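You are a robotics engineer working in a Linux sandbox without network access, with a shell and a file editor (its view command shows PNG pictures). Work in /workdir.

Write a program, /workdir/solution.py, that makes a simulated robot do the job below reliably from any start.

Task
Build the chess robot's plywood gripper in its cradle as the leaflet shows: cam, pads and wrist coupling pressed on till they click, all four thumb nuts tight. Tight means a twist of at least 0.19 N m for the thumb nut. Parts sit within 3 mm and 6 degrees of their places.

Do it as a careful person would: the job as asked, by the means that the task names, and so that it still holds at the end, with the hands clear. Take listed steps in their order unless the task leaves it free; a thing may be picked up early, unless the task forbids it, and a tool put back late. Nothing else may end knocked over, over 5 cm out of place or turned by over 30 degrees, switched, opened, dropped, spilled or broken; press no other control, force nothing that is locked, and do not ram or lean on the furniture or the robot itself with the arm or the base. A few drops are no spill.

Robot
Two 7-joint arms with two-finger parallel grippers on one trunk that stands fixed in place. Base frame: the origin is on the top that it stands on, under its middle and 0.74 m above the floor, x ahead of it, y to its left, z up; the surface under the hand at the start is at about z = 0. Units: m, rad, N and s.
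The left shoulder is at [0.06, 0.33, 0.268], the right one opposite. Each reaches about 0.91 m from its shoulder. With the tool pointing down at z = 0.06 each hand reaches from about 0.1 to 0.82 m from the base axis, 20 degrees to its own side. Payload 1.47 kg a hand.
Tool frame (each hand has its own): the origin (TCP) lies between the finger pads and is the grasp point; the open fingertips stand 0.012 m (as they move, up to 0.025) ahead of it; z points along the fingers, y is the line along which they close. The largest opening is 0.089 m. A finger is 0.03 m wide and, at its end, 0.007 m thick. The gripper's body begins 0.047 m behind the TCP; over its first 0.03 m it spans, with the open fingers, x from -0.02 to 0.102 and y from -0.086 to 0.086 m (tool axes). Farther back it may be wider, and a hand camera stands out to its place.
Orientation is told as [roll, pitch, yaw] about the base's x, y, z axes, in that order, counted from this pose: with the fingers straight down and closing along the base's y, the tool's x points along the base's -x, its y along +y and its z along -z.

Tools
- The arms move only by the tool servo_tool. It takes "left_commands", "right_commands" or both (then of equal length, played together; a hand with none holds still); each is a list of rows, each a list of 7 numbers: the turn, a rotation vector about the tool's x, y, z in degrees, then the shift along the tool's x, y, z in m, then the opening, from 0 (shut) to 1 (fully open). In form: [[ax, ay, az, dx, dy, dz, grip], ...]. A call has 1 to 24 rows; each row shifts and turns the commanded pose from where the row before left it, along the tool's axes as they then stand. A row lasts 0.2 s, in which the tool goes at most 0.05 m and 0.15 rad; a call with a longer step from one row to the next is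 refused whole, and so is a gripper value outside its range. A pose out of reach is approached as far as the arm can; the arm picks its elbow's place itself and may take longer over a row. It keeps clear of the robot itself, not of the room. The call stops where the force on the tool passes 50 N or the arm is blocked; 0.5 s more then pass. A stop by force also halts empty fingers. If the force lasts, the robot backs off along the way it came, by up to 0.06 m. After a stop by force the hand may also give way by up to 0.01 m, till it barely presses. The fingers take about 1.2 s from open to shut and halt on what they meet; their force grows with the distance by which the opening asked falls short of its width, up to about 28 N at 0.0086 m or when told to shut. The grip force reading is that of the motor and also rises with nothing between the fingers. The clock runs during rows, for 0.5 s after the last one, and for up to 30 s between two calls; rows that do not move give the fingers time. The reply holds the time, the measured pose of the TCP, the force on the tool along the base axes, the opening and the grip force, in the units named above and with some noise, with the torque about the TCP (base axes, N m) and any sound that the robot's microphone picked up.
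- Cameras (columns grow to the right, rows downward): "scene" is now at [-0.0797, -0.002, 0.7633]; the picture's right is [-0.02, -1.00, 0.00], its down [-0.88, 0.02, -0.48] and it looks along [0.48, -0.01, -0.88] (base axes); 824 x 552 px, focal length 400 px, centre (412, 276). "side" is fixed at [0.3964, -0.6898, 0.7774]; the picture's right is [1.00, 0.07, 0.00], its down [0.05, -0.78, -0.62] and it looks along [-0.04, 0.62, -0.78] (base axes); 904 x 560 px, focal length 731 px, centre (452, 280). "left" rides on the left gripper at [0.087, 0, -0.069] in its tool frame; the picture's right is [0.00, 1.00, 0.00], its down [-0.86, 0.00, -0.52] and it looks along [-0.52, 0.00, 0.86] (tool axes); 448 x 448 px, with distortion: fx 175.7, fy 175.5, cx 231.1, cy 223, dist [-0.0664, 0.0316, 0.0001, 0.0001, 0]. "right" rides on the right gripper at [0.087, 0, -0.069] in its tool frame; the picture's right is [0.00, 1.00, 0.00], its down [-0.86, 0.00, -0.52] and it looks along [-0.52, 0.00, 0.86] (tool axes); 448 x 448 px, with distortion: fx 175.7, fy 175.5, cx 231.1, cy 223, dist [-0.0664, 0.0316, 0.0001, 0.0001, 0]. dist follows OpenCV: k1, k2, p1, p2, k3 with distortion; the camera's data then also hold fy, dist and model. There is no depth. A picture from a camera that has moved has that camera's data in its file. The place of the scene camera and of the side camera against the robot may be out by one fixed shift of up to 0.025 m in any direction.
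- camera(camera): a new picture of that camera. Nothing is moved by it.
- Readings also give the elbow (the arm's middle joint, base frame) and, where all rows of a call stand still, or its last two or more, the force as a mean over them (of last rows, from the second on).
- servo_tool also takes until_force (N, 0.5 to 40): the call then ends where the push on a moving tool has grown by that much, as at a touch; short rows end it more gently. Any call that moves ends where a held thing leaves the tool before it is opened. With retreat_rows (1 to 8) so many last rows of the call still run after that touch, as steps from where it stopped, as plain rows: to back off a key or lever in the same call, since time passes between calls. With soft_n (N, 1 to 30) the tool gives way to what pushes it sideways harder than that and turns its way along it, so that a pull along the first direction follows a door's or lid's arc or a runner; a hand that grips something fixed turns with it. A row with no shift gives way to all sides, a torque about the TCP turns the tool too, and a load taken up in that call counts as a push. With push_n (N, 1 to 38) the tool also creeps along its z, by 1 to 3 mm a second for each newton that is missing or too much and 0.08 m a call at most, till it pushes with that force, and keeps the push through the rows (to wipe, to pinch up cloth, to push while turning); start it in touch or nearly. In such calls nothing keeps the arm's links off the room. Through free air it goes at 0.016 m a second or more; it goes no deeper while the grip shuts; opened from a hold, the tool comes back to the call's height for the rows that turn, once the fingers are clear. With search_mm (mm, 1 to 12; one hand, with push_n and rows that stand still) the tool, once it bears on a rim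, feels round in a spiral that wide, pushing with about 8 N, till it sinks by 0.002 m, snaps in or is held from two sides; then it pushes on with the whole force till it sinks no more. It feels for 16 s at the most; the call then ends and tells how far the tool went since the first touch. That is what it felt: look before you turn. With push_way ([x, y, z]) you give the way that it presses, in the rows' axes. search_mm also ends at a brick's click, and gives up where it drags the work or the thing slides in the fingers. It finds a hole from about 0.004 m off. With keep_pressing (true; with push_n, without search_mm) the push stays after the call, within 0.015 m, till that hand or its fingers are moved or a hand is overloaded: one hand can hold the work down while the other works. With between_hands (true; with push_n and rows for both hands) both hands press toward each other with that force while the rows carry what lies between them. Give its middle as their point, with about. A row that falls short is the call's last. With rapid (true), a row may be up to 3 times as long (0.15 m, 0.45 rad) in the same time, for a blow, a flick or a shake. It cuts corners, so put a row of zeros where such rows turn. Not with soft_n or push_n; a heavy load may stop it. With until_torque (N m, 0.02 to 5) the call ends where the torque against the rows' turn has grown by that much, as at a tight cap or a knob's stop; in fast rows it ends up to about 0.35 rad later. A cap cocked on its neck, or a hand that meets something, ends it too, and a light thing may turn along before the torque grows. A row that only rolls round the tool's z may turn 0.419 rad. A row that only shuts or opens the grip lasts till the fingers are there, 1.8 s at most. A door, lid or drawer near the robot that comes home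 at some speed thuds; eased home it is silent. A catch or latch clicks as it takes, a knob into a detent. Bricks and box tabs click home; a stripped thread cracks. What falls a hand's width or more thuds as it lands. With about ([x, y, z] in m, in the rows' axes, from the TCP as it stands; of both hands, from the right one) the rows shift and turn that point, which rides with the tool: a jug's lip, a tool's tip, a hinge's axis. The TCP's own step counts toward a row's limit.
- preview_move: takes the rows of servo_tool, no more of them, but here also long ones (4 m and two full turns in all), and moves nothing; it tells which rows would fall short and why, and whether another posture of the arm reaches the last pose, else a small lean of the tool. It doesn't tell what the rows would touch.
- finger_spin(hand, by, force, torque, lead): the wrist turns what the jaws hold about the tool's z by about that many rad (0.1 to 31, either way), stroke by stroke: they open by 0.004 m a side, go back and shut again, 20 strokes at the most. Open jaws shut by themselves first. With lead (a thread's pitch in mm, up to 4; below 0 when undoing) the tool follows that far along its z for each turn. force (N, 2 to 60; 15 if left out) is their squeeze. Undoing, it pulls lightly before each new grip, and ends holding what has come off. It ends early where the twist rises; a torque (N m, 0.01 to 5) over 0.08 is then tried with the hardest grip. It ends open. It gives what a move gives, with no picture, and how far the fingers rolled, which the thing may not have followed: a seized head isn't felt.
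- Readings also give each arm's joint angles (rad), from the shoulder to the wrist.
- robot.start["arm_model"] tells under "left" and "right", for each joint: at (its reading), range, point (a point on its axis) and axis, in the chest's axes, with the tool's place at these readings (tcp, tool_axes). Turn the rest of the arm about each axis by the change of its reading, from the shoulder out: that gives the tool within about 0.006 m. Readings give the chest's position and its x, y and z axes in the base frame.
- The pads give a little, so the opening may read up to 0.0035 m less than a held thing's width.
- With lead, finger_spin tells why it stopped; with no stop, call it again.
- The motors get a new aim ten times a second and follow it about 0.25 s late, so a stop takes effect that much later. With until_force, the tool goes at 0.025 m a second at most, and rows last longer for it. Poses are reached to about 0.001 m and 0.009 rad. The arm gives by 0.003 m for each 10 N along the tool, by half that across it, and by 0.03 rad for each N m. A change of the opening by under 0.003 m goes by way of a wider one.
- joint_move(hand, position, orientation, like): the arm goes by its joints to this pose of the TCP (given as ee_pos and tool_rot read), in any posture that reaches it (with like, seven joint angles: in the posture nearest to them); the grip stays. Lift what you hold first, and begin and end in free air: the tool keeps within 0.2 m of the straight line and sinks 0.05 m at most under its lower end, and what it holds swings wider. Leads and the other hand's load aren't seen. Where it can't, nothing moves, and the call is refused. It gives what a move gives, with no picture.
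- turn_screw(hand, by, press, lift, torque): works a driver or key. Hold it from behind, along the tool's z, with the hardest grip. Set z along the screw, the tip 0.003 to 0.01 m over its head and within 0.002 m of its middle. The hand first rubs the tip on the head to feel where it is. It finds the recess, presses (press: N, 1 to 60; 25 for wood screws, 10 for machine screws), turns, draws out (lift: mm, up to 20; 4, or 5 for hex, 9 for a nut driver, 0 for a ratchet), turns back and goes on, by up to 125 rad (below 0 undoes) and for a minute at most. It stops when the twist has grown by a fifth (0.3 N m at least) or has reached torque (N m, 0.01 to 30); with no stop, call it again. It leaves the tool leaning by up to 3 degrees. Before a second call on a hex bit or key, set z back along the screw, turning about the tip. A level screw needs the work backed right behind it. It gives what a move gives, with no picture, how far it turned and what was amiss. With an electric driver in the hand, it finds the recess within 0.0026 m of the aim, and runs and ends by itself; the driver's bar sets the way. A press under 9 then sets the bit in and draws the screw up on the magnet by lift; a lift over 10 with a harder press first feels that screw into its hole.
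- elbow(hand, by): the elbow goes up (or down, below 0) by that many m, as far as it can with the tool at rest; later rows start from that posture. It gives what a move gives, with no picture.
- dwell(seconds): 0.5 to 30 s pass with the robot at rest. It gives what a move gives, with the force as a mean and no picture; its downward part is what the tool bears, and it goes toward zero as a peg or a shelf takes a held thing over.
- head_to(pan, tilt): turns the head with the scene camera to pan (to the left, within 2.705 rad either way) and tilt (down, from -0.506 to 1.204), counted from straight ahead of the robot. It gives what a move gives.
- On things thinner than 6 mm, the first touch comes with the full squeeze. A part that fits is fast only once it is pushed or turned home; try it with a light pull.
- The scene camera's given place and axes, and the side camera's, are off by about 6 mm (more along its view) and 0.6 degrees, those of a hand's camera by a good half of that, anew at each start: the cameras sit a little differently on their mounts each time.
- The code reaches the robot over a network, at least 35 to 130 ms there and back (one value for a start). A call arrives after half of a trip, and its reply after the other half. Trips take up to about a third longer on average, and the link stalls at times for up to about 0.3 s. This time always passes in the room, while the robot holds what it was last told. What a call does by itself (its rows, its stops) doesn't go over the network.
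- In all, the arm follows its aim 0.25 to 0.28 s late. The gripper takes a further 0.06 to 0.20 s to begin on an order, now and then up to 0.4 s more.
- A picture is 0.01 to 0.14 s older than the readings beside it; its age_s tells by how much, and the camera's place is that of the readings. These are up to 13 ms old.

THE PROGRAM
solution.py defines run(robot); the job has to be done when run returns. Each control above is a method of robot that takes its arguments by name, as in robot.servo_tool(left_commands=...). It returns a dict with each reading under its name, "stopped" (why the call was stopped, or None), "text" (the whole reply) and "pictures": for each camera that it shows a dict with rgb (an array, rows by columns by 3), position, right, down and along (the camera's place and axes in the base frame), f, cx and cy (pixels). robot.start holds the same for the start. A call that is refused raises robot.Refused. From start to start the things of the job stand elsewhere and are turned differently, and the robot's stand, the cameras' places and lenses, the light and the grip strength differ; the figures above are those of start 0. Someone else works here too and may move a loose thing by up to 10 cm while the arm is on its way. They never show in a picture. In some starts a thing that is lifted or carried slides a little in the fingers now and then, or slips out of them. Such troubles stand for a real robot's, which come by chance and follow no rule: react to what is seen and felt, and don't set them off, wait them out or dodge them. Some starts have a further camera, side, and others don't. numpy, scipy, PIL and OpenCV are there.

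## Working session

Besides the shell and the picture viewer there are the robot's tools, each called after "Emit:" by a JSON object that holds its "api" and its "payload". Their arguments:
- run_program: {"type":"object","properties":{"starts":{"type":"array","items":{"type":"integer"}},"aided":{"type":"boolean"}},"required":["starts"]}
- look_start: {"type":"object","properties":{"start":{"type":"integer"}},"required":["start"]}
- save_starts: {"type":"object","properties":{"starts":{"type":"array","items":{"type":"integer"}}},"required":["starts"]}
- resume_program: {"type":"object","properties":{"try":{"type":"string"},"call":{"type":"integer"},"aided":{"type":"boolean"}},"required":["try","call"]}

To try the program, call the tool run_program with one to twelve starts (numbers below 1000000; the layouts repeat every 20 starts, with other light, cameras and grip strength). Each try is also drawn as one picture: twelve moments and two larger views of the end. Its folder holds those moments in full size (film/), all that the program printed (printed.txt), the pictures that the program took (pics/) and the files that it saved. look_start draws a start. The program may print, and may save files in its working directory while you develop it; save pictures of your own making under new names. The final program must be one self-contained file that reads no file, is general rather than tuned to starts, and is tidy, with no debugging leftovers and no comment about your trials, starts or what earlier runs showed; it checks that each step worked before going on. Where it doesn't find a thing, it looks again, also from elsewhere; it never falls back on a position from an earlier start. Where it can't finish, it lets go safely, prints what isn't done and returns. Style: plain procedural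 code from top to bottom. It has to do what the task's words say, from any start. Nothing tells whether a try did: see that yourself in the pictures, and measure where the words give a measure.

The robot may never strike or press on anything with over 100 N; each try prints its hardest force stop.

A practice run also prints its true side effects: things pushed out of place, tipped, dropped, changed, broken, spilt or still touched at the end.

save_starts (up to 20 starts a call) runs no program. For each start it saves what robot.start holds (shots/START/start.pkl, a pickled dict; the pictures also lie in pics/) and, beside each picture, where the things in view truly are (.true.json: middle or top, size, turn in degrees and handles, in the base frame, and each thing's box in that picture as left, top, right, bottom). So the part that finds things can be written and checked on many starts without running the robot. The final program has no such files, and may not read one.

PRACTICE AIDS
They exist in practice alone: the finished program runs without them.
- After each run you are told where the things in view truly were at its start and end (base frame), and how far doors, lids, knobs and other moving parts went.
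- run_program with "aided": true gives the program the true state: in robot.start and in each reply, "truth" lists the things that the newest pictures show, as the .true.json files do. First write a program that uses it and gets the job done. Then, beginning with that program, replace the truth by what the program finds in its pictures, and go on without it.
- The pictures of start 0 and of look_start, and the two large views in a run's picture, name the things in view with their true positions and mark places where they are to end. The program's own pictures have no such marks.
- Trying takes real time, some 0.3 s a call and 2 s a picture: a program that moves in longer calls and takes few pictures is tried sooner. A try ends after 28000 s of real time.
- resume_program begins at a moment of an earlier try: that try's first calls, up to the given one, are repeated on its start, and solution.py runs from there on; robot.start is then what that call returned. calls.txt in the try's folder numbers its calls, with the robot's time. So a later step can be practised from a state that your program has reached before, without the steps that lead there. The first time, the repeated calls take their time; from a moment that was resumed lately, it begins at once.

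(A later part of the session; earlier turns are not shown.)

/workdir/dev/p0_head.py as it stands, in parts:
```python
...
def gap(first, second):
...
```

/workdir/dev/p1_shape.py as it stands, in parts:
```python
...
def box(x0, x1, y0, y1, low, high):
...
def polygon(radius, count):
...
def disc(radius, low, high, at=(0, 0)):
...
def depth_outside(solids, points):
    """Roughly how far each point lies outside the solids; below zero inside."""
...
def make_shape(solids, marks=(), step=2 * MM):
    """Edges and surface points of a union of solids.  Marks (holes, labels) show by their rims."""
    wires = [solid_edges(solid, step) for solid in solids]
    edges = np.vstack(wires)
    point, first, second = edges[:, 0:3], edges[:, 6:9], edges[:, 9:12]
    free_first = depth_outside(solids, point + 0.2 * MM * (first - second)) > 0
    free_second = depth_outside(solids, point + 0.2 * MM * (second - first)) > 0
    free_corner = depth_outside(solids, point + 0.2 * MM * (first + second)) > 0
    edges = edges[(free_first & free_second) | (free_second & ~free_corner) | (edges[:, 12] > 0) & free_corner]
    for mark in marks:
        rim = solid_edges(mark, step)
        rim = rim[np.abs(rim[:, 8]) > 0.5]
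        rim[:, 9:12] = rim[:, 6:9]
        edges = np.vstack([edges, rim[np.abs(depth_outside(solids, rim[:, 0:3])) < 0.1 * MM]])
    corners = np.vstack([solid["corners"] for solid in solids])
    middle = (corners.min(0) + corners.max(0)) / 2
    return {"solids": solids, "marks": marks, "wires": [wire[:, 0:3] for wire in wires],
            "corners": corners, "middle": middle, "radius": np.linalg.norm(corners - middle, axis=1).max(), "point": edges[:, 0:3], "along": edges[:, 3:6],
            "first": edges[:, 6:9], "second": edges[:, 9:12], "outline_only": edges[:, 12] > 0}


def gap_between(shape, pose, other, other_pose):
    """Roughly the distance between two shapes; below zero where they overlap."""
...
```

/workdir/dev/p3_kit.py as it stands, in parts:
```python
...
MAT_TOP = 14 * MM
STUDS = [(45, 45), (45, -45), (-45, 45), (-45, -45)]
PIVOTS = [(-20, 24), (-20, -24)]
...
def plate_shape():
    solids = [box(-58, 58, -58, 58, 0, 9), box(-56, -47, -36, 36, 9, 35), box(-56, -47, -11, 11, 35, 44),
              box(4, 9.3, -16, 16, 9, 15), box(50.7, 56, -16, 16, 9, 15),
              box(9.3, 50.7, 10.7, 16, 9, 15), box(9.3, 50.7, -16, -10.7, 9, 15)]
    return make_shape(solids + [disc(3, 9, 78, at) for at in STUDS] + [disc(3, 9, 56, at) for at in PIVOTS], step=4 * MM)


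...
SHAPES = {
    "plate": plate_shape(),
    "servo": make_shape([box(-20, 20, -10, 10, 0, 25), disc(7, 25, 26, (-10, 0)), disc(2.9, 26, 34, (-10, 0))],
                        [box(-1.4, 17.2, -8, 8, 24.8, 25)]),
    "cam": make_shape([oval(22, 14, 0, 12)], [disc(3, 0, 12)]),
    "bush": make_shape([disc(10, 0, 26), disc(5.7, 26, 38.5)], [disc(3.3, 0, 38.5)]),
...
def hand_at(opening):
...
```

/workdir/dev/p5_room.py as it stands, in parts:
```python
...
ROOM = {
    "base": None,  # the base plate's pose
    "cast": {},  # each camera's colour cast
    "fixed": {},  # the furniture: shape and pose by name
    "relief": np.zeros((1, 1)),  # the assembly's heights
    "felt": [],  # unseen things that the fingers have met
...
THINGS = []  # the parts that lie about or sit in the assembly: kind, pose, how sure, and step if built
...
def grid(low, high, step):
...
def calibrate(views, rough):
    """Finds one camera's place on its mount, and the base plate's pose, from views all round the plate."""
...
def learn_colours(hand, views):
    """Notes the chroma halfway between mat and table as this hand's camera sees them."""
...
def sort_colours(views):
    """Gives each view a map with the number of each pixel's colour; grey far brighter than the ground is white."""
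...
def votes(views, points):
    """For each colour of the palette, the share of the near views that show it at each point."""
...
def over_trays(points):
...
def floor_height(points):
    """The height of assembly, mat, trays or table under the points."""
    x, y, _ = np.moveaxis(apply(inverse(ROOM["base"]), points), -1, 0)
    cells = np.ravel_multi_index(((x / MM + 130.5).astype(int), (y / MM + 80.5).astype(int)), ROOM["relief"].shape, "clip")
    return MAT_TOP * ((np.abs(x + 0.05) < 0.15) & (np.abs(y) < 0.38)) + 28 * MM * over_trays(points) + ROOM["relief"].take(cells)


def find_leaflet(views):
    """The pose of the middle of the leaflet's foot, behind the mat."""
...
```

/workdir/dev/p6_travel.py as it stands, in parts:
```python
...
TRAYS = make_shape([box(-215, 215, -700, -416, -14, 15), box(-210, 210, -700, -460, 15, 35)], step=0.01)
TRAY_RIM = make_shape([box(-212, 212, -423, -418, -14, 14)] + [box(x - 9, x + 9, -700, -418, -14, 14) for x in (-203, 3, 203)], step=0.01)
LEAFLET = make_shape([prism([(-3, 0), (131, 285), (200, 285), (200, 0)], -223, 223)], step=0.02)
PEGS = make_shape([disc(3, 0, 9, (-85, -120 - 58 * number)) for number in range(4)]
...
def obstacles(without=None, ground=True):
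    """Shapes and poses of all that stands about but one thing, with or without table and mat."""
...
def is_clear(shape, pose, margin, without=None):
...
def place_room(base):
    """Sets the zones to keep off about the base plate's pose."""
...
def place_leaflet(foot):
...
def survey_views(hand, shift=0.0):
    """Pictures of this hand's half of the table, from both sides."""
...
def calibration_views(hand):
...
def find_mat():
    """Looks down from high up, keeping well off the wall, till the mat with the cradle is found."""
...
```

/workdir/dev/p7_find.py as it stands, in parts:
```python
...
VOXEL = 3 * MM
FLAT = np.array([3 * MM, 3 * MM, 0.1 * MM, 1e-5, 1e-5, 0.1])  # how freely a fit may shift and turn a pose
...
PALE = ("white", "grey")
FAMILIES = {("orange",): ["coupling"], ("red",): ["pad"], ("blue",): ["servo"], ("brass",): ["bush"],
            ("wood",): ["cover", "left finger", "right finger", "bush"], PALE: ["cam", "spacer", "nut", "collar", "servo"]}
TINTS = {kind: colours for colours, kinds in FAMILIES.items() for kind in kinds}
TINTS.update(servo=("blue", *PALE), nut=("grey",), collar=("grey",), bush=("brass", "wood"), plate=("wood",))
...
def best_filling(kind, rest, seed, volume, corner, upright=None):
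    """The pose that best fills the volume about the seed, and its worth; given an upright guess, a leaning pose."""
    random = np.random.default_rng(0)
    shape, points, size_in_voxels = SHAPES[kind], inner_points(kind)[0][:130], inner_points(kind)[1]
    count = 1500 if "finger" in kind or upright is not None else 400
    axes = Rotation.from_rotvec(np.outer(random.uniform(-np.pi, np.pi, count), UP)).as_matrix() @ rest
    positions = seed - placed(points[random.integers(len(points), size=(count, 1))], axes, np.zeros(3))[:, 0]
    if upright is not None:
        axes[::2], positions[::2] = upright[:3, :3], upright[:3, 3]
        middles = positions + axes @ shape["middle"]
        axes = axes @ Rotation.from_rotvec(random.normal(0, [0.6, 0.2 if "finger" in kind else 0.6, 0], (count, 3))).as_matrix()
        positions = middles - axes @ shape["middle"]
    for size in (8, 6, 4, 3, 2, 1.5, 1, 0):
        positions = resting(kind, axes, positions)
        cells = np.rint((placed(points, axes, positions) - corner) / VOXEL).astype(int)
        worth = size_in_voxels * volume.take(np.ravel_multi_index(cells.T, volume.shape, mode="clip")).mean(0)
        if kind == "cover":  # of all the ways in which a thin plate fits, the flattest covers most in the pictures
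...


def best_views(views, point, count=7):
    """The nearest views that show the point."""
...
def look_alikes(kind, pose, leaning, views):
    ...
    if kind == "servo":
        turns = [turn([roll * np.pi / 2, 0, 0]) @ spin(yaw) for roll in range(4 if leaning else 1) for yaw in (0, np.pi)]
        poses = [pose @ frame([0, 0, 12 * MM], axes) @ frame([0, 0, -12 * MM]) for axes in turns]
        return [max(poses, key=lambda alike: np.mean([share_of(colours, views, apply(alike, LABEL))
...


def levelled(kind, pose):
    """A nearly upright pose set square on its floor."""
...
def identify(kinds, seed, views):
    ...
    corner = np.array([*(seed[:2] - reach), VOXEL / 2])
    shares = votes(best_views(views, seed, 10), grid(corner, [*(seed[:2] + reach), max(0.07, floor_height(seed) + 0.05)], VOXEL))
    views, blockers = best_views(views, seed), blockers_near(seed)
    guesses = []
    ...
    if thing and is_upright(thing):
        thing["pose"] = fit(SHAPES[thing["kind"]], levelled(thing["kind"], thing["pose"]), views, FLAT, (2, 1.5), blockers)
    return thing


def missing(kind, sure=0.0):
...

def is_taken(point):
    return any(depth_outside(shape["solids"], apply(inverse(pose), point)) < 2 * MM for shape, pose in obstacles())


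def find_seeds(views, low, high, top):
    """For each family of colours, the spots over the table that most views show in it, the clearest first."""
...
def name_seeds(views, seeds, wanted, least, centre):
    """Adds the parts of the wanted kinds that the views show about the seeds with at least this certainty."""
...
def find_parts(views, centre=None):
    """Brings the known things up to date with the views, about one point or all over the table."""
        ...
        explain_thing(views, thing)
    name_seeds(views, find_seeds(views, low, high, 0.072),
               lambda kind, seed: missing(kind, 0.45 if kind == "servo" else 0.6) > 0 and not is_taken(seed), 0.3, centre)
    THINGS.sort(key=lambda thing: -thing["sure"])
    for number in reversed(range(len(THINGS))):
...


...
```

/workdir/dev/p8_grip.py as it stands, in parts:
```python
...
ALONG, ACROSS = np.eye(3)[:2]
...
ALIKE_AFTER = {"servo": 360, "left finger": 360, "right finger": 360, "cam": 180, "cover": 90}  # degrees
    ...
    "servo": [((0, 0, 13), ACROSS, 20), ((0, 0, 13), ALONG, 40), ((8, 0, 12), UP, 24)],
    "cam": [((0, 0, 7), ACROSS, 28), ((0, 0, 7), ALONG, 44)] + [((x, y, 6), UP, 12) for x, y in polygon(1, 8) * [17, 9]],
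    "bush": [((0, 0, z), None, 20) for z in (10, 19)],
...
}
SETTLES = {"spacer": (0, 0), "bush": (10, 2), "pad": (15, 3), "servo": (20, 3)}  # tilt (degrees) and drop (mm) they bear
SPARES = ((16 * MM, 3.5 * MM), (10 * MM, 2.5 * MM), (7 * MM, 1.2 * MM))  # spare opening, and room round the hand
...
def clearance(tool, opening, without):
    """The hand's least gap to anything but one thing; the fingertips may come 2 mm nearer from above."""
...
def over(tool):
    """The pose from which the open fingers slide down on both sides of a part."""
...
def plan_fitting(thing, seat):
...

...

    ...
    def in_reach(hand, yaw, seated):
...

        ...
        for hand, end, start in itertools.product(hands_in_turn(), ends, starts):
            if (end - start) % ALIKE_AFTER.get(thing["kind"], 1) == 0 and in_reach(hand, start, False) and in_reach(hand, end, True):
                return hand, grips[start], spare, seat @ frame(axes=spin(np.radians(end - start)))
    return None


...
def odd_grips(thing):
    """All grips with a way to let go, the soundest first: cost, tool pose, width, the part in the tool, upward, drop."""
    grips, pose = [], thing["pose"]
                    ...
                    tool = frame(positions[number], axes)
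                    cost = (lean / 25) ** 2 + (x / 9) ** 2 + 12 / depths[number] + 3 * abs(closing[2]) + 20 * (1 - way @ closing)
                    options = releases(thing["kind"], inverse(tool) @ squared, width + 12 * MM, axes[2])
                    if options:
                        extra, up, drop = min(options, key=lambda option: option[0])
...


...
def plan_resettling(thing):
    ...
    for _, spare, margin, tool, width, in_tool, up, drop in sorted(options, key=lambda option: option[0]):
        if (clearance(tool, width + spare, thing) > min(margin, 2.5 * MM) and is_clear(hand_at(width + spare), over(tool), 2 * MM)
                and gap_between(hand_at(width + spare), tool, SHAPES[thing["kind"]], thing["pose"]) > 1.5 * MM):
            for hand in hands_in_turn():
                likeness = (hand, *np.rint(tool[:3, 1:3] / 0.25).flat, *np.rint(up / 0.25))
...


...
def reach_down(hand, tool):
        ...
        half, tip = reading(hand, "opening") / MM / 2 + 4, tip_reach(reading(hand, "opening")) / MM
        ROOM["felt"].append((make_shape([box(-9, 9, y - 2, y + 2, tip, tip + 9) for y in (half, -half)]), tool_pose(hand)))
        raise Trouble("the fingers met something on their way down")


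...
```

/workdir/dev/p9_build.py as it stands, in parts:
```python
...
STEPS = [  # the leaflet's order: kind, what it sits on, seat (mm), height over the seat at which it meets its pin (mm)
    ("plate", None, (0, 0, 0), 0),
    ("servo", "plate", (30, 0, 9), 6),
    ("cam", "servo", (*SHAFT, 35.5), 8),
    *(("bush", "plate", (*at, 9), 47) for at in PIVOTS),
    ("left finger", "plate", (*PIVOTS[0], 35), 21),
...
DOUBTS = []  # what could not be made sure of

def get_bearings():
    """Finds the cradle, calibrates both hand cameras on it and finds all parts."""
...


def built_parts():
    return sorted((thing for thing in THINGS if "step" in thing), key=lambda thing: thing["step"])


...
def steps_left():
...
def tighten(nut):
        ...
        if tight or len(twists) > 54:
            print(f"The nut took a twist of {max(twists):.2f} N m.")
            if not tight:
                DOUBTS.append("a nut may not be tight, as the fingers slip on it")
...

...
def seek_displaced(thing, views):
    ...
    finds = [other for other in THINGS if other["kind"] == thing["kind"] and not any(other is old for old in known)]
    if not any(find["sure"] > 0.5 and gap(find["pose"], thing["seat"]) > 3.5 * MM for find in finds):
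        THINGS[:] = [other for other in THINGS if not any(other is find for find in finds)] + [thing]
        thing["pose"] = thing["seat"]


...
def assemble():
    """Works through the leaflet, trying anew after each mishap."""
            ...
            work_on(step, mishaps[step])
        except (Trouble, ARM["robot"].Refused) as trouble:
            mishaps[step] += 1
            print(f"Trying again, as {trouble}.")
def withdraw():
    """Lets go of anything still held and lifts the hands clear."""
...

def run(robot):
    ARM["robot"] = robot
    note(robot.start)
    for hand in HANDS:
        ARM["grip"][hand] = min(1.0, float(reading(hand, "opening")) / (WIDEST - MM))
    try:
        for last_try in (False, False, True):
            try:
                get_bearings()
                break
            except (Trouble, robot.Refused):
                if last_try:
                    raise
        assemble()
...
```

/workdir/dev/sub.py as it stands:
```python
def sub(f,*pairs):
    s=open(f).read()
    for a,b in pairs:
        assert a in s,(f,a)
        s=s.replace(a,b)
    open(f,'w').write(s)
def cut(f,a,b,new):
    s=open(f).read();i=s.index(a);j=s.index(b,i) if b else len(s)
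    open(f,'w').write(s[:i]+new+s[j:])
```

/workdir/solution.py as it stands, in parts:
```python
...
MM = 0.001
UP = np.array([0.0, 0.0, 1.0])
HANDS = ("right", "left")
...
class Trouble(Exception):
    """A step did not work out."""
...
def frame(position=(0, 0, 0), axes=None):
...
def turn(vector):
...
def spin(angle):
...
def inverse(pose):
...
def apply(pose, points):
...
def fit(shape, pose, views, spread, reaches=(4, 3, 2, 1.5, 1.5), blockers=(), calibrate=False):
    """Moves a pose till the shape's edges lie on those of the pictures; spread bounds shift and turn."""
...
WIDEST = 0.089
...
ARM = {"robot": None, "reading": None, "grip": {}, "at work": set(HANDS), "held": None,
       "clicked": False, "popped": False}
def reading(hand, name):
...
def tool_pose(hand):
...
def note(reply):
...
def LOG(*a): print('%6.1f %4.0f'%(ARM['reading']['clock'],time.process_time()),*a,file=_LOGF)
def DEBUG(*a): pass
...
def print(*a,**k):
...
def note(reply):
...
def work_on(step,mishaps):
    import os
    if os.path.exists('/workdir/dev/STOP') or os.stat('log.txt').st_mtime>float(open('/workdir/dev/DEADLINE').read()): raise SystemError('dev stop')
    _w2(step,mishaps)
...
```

```bash
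cd /workdir/dev; cat > /tmp/e5.py <<'E'
import sys;sys.path.insert(0,'/workdir/dev')
from sub import *
sub('p1_shape.py',
('''            "corners": corners, "middle": middle, "radius": np.linalg.norm(corners - middle, axis=1).max(), "point": edges[:, 0:3], "along": edges[:, 3:6],
            "first": edges[:, 6:9], "second": edges[:, 9:12], "outline_only": edges[:, 12] > 0}''',
'''            "corners": corners, "middle": middle, "radius": np.linalg.norm(corners - middle, axis=1).max(),
            "point": edges[:, 0:3], "along": edges[:, 3:6], "first": edges[:, 6:9], "second": edges[:, 9:12],
            "outline_only": edges[:, 12] > 0}'''))
sub('p3_kit.py',
('''    return make_shape(solids + [disc(3, 9, 78, at) for at in STUDS] + [disc(3, 9, 56, at) for at in PIVOTS], step=4 * MM)''',
'''    solids += [disc(3, 9, 78, at) for at in STUDS] + [disc(3, 9, 56, at) for at in PIVOTS]
    return make_shape(solids, step=4 * MM)'''))
sub('p5_room.py',
('''    cells = np.ravel_multi_index(((x / MM + 130.5).astype(int), (y / MM + 80.5).astype(int)), ROOM["relief"].shape, "clip")
    return MAT_TOP * ((np.abs(x + 0.05) < 0.15) & (np.abs(y) < 0.38)) + 28 * MM * over_trays(points) + ROOM["relief"].take(cells)
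''','''    cells = ((x / MM + 130.5).astype(int), (y / MM + 80.5).astype(int))
    assembly = ROOM["relief"].take(np.ravel_multi_index(cells, ROOM["relief"].shape, "clip"))
    over_mat = (np.abs(x + 0.05) < 0.15) & (np.abs(y) < 0.38)
    return MAT_TOP * over_mat + 28 * MM * over_trays(points) + assembly
'''))
sub('p6_travel.py',
('''-14, 14)] + [box(x - 9, x + 9, -700, -418, -14, 14) for x in (-203, 3, 203)], step=0.01)''',
'''-14, 14)]
                      + [box(x - 9, x + 9, -700, -418, -14, 14) for x in (-203, 3, 203)], step=0.01)'''))
sub('p7_find.py',
('''"right finger", "bush"], PALE: ["cam"''','''"right finger", "bush"],
            PALE: ["cam"'''),
('''        axes = axes @ Rotation.from_rotvec(random.normal(0, [0.6, 0.2 if "finger" in kind else 0.6, 0], (count, 3))).as_matrix()
''','''        leans = random.normal(0, [0.6, 0.2 if "finger" in kind else 0.6, 0], (count, 3))
        axes = axes @ Rotation.from_rotvec(leans).as_matrix()
'''),
('''        turns = [turn([roll * np.pi / 2, 0, 0]) @ spin(yaw) for roll in range(4 if leaning else 1) for yaw in (0, np.pi)]
''','''        turns = [turn([quarter * np.pi / 2, 0, 0]) @ spin(yaw)
                 for quarter in range(4 if leaning else 1) for yaw in (0, np.pi)]
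'''),
('''    shares = votes(best_views(views, seed, 10), grid(corner, [*(seed[:2] + reach), max(0.07, floor_height(seed) + 0.05)], VOXEL))
''','''    voxels = grid(corner, [*(seed[:2] + reach), max(0.07, floor_height(seed) + 0.05)], VOXEL)
    shares = votes(best_views(views, seed, 10), voxels)
'''),
('''        thing["pose"] = fit(SHAPES[thing["kind"]], levelled(thing["kind"], thing["pose"]), views, FLAT, (2, 1.5), blockers)
''','''        pose = levelled(thing["kind"], thing["pose"])
        thing["pose"] = fit(SHAPES[thing["kind"]], pose, views, FLAT, (2, 1.5), blockers)
'''),
('''    name_seeds(views, find_seeds(views, low, high, 0.072),
               lambda kind, seed: missing(kind, 0.45 if kind == "servo" else 0.6) > 0 and not is_taken(seed), 0.3, centre)
''','''    name_seeds(views, find_seeds(views, low, high, 0.072), is_wanted, 0.3, centre)
'''),
('''def is_taken(point):
    return any(depth_outside(shape["solids"], apply(inverse(pose), point)) < 2 * MM for shape, pose in obstacles())
''','''def is_wanted(kind, seed):
    """Whether a part of this kind is still to be made sure of, and nothing known takes up the seed's place."""
    return missing(kind, 0.45 if kind == "servo" else 0.6) > 0 and not any(
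        depth_outside(shape["solids"], apply(inverse(pose), seed)) < 2 * MM for shape, pose in obstacles())
'''))
sub('p8_grip.py',
('''    "cam": [((0, 0, 7), ACROSS, 28), ((0, 0, 7), ALONG, 44)] + [((x, y, 6), UP, 12) for x, y in polygon(1, 8) * [17, 9]],''',
'''    "cam": [((0, 0, 7), ACROSS, 28), ((0, 0, 7), ALONG, 44),
            *(((x, y, 6), UP, 12) for x, y in polygon(1, 8) * [17, 9])],'''),
('''SETTLES = {"spacer": (0, 0), "bush": (10, 2), "pad": (15, 3), "servo": (20, 3)}  # tilt (degrees) and drop (mm) they bear''',
'''SETTLES = {  # the tilt (degrees) and the drop (mm) from which a part still comes to stand
    "spacer": (0, 0), "bush": (10, 2), "pad": (15, 3), "servo": (20, 3),
}'''),
('''            if (end - start) % ALIKE_AFTER.get(thing["kind"], 1) == 0 and in_reach(hand, start, False) and in_reach(hand, end, True):
''','''            alike = (end - start) % ALIKE_AFTER.get(thing["kind"], 1) == 0
            if alike and in_reach(hand, start, False) and in_reach(hand, end, True):
'''),
('''    """All grips with a way to let go, the soundest first: cost, tool pose, width, the part in the tool, upward, drop."""''',
'''    """All grips with a way to let go, the soundest first: cost, tool, width, the part in the tool, upward, drop."""'''),
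('''                    cost = (lean / 25) ** 2 + (x / 9) ** 2 + 12 / depths[number] + 3 * abs(closing[2]) + 20 * (1 - way @ closing)
''','''                    cost = (lean / 25) ** 2 + (x / 9) ** 2 + 12 / depths[number]
                    cost += 3 * abs(closing[2]) + 20 * (1 - way @ closing)
'''),
('''        if (clearance(tool, width + spare, thing) > min(margin, 2.5 * MM) and is_clear(hand_at(width + spare), over(tool), 2 * MM)
                and gap_between(hand_at(width + spare), tool, SHAPES[thing["kind"]], thing["pose"]) > 1.5 * MM):
''','''        shape = hand_at(width + spare)
        if (clearance(tool, width + spare, thing) > min(margin, 2.5 * MM) and is_clear(shape, over(tool), 2 * MM)
                and gap_between(shape, tool, SHAPES[thing["kind"]], thing["pose"]) > 1.5 * MM):
'''),
('''        ROOM["felt"].append((make_shape([box(-9, 9, y - 2, y + 2, tip, tip + 9) for y in (half, -half)]), tool_pose(hand)))
''','''        under_tips = make_shape([box(-9, 9, y - 2, y + 2, tip, tip + 9) for y in (half, -half)])
        ROOM["felt"].append((under_tips, tool_pose(hand)))
'''))
sub('p9_build.py',
('''            print(f"The nut took a twist of {max(twists):.2f} N m.")
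''','''            print(f"The nut took four pulls of {sorted(twists)[-4]:.2f} N m or more.")
'''),
('''        except (Trouble, ARM["robot"].Refused) as trouble:
            mishaps[step] += 1''','''        except Exception as trouble:
            mishaps[step] += 1'''),
('''    except (Trouble, ARM["robot"].Refused) as trouble:
        print(f"The hands are not clear''','''    except Exception as trouble:
        print(f"The hands are not clear'''))
cut('p9_build.py','def run(robot):','','''def run(robot):
    ARM["robot"] = robot
    note(robot.start)
    for hand in HANDS:
        ARM["grip"][hand] = min(1.0, float(reading(hand, "opening")) / (WIDEST - MM))
    try:
        get_bearings()
        assemble()
        print("The gripper is built" + "".join(f", but {doubt}" for doubt in DOUBTS) + ".")
    except Exception as trouble:
        print(f"Stopped, as {trouble}.  Not done: {', '.join(STEPS[step][0] for step in steps_left())}.")
    withdraw()
''')
cut('p9_build.py','def get_bearings():','def built_parts():','''def survey():
    """Finds the cradle, calibrates both hand cameras on it and finds all parts."""
    place_room(find_mat())
    place_leaflet(ROOM["base"] @ frame([0.11, 0, -MAT_TOP]))
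    views = []
    for hand in HANDS:
        close, wide = calibration_views(hand), survey_views(hand)
        place_room(calibrate(close + wide[:6:5], ROOM["base"]))
        learn_colours(hand, wide)
        views += close + wide
    sort_colours(views)
    place_leaflet(find_leaflet(views))
    find_parts(views)


def get_bearings():
    for _ in range(3):
        try:
            survey()
            return
        except Exception as trouble:
            print(f"Looking anew, as {trouble}.")
    raise Trouble("the workplace is not to be made out")


''')
E
python /tmp/e5.py; cat > mkfinal.py <<'E'
import glob,re
parts=[]
for f in sorted(glob.glob('/workdir/dev/p[0-9]*.py')):
    parts.append(''.join(l for l in open(f) if not re.match(r' *(LOG|DEBUG)\(',l)).strip('\n'))
s='\n\n\n'.join(parts)+'\n'
assert 'LOG' not in s and 'DEBUG' not in s and not [l for l in s.split('\n') if len(l)>120 or l!=l.rstrip()],[l for l in s.split('\n') if len(l)>120]
assert '\n\n\n\n' not in s
open('/workdir/solution.py','w').write(s);compile(s,'s','exec');print(s.count('\n'),'lines')
E
python mkfinal.py; python undef.py; grep -n "is_taken\|is_tight" *.py | grep -v "^t[0-9]" | head; grep -n "#" ../solution.py | grep -v "# ------" | cut -c1-170; grep -c "open(\|pickle\|truth" ../solution.py
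```

```text
2115 lines
unused ['run']
215:MOUNT = {hand: np.zeros(6) for hand in HANDS}  # each camera's shift and turn on its mount
439:CAMERA = np.array([0.087, 0, -0.069])  # in the tool frame
596:    "base": None,  # the base plate's pose
597:    "cast": {},  # each camera's colour cast
598:    "fixed": {},  # the furniture: shape and pose by name
599:    "relief": np.zeros((1, 1)),  # the assembly's heights
600:    "felt": [],  # unseen things that the fingers have met
601:    "barred": [],  # poses that a hand did not get to
602:    "bare": [],  # places where a part was sought in vain
603:    "moves": 0,  # how often parts were set down since one was last fitted
605:THINGS = []  # the parts that lie about or sit in the assembly: kind, pose, how sure, and step if built
607:PALETTE = {  # logarithms of red and of blue over green, counted from the mean of mat and table
1011:FLAT = np.array([3 * MM, 3 * MM, 0.1 * MM, 1e-5, 1e-5, 0.1])  # how freely a fit may shift and turn a pose
1014:RESTS = {  # the ways in which each kind can lie on a flat surface, besides upright
1084:        if kind == "cover":  # of all the ways in which a thin plate fits, the flattest covers most in the pictures
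1352:FITTING = {  # the grip with which an upright part is fitted: x and height of the fingertips, width (mm), yaws (degrees)
1358:ALIKE_AFTER = {"servo": 360, "left finger": 360, "right finger": 360, "cam": 180, "cover": 90}  # degrees
1361:HOLDS = {  # where else the pads can close: point (mm), axis (None for any that crosses the bore), width (mm)
1374:SETTLES = {  # the tilt (degrees) and the drop (mm) from which a part still comes to stand
1377:SPARES = ((16 * MM, 3.5 * MM), (10 * MM, 2.5 * MM), (7 * MM, 1.2 * MM))  # spare opening, and room round the hand
1381:NUDGES = ((40 * MM, MM), (18 * MM, 5 * MM))  # a push's length, and how far the part may have to dodge on its way
1683:STEPS = [  # the leaflet's order: kind, what it sits on, seat (mm), height over the seat at which it meets its pin (mm)
1698:SEATED = np.array([0.6 * MM, 0.6 * MM, 0.1 * MM, 1e-5, 1e-5, 0.01])  # how freely a fit may shift and turn a built part
1699:SWINGS = sorted(range(-10, 11, 2), key=abs)  # degrees by which a finger may have swung on its bush
1700:NECK = 12.5 * MM  # the height over its seat at which a finger meets its bush
1702:THREAD = 6 * MM  # a nut's way from the thread's start to the cover
1704:STROKE, PULL = 5.5, 0.3  # the wrist's whole turn, and a short one
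1705:RESISTING, TIGHT = 0.12, 0.21  # a nut's twist on meeting the cover; the twist asked for, with an allowance for noise
1706:DOUBTS = []  # what could not be made sure of
0
```

```bash
cd /workdir/dev; cat > /tmp/e6.py <<'E'
import sys;sys.path.insert(0,'/workdir/dev')
from sub import *
sub('p9_build.py',
('''    if not any(find["sure"] > 0.5 and gap(find["pose"], thing["seat"]) > 3.5 * MM for find in finds):
        THINGS[:] = [other for other in THINGS if not any(other is find for find in finds)] + [thing]
        thing["pose"] = thing["seat"]
''','''    on_seat = [find for find in finds if gap(find["pose"], thing["seat"]) < 3.5 * MM]
    if on_seat or all(find["sure"] < 0.5 for find in finds):
        THINGS[:] = [other for other in THINGS if not any(other is find for find in on_seat or finds)] + [thing]
        thing["pose"] = thing["seat"]
'''))
E
python /tmp/e6.py; python mkfinal.py; cat all26.sh; (OMP_NUM_THREADS=1 python t80.py 034_start107 024 108 | grep -v "^refit" | cut -c1-200 > /tmp/a.txt 2>&1 &) ; OMP_NUM_THREADS=1 python t26.py 20 23 25 31 2>&1 | grep -v "^found" | cut -c1-200 | tail -20; cat /tmp/a.txt
```

```text
2116 lines
export OMP_NUM_THREADS=1 OPENBLAS_NUM_THREADS=1
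python t26.py 20 21 22 23 24 25 6 27 28 29 > /tmp/a.txt 2>&1 &  python t26.py 30 31 32 33 34 35 37 18 39 > /tmp/b.txt 2>&1; wait; cat /tmp/a.txt /tmp/b.txt
20 23s seeds 21 {} ['spact90:0.51'] | | dropped | 
23 29s seeds 21 {} [] | | dropped | off spacer [0.197, -0.406, 0.006] e 3.4 tilt 89/90 dy 0 sure 0.57
25 26s seeds 21 {} ['spact90:0.50'] | nut[ 194 -268]t180s0.64 | dropped | 
31 33s seeds 21 {} [] | | dropped | 
[('servo motor', [0.451, -0.023, 0.04], -90.0, 0), ('pivot bush', [0.4, -0.047, 0.042], 51.0, 0), ('plywood finger', [0.377, 0.0, 0.061], -85.0, 0), ('pivot bush', [0.401, 0.001, 0.042], -83.0, 0), ('
checked plate 0.64 2065
checked servo 0.66 202
checked cam 0.78 469
checked bush 0.33 238
checked bush 0.6 221
checked left finger 0.71 1317
checked right finger 0.78 1260
search assembly [108, 109, 110, 111, 112]
found collar [402.3   0.1  61.8   0.7   3.5 -84. ] tilt 3 0.64
SEARCH TABLE
7.661995887756348
plate 0 1.0 [422.  -24.4  14.   -0.   -0.   -0.4]
servo 1 1.0 [452.  -24.3  23.   -0.    0.   -0.3]
cam 2 1.0 [442.3 -24.2  49.5  -0.    0.   -0.1]
left finger 5 1.0 [402.9  -0.2  49.   -0.    0.    4.5]
right finger 6 1.0 [402.  -48.7  49.   -0.    0.   -0.3]
bush 4 1.0 [401.4 -49.5  23.   -0.    0.   -0. ]
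bush 3 1.0 [402.2  -0.7  23.   -0.    0.   -0. ]
collar None 0.64 [402.3   0.1  61.8   0.7   3.5 -84. ]
```

```bash
cd /workdir
cp solution.py dev/final_036.py
```

```text
(no output)
```

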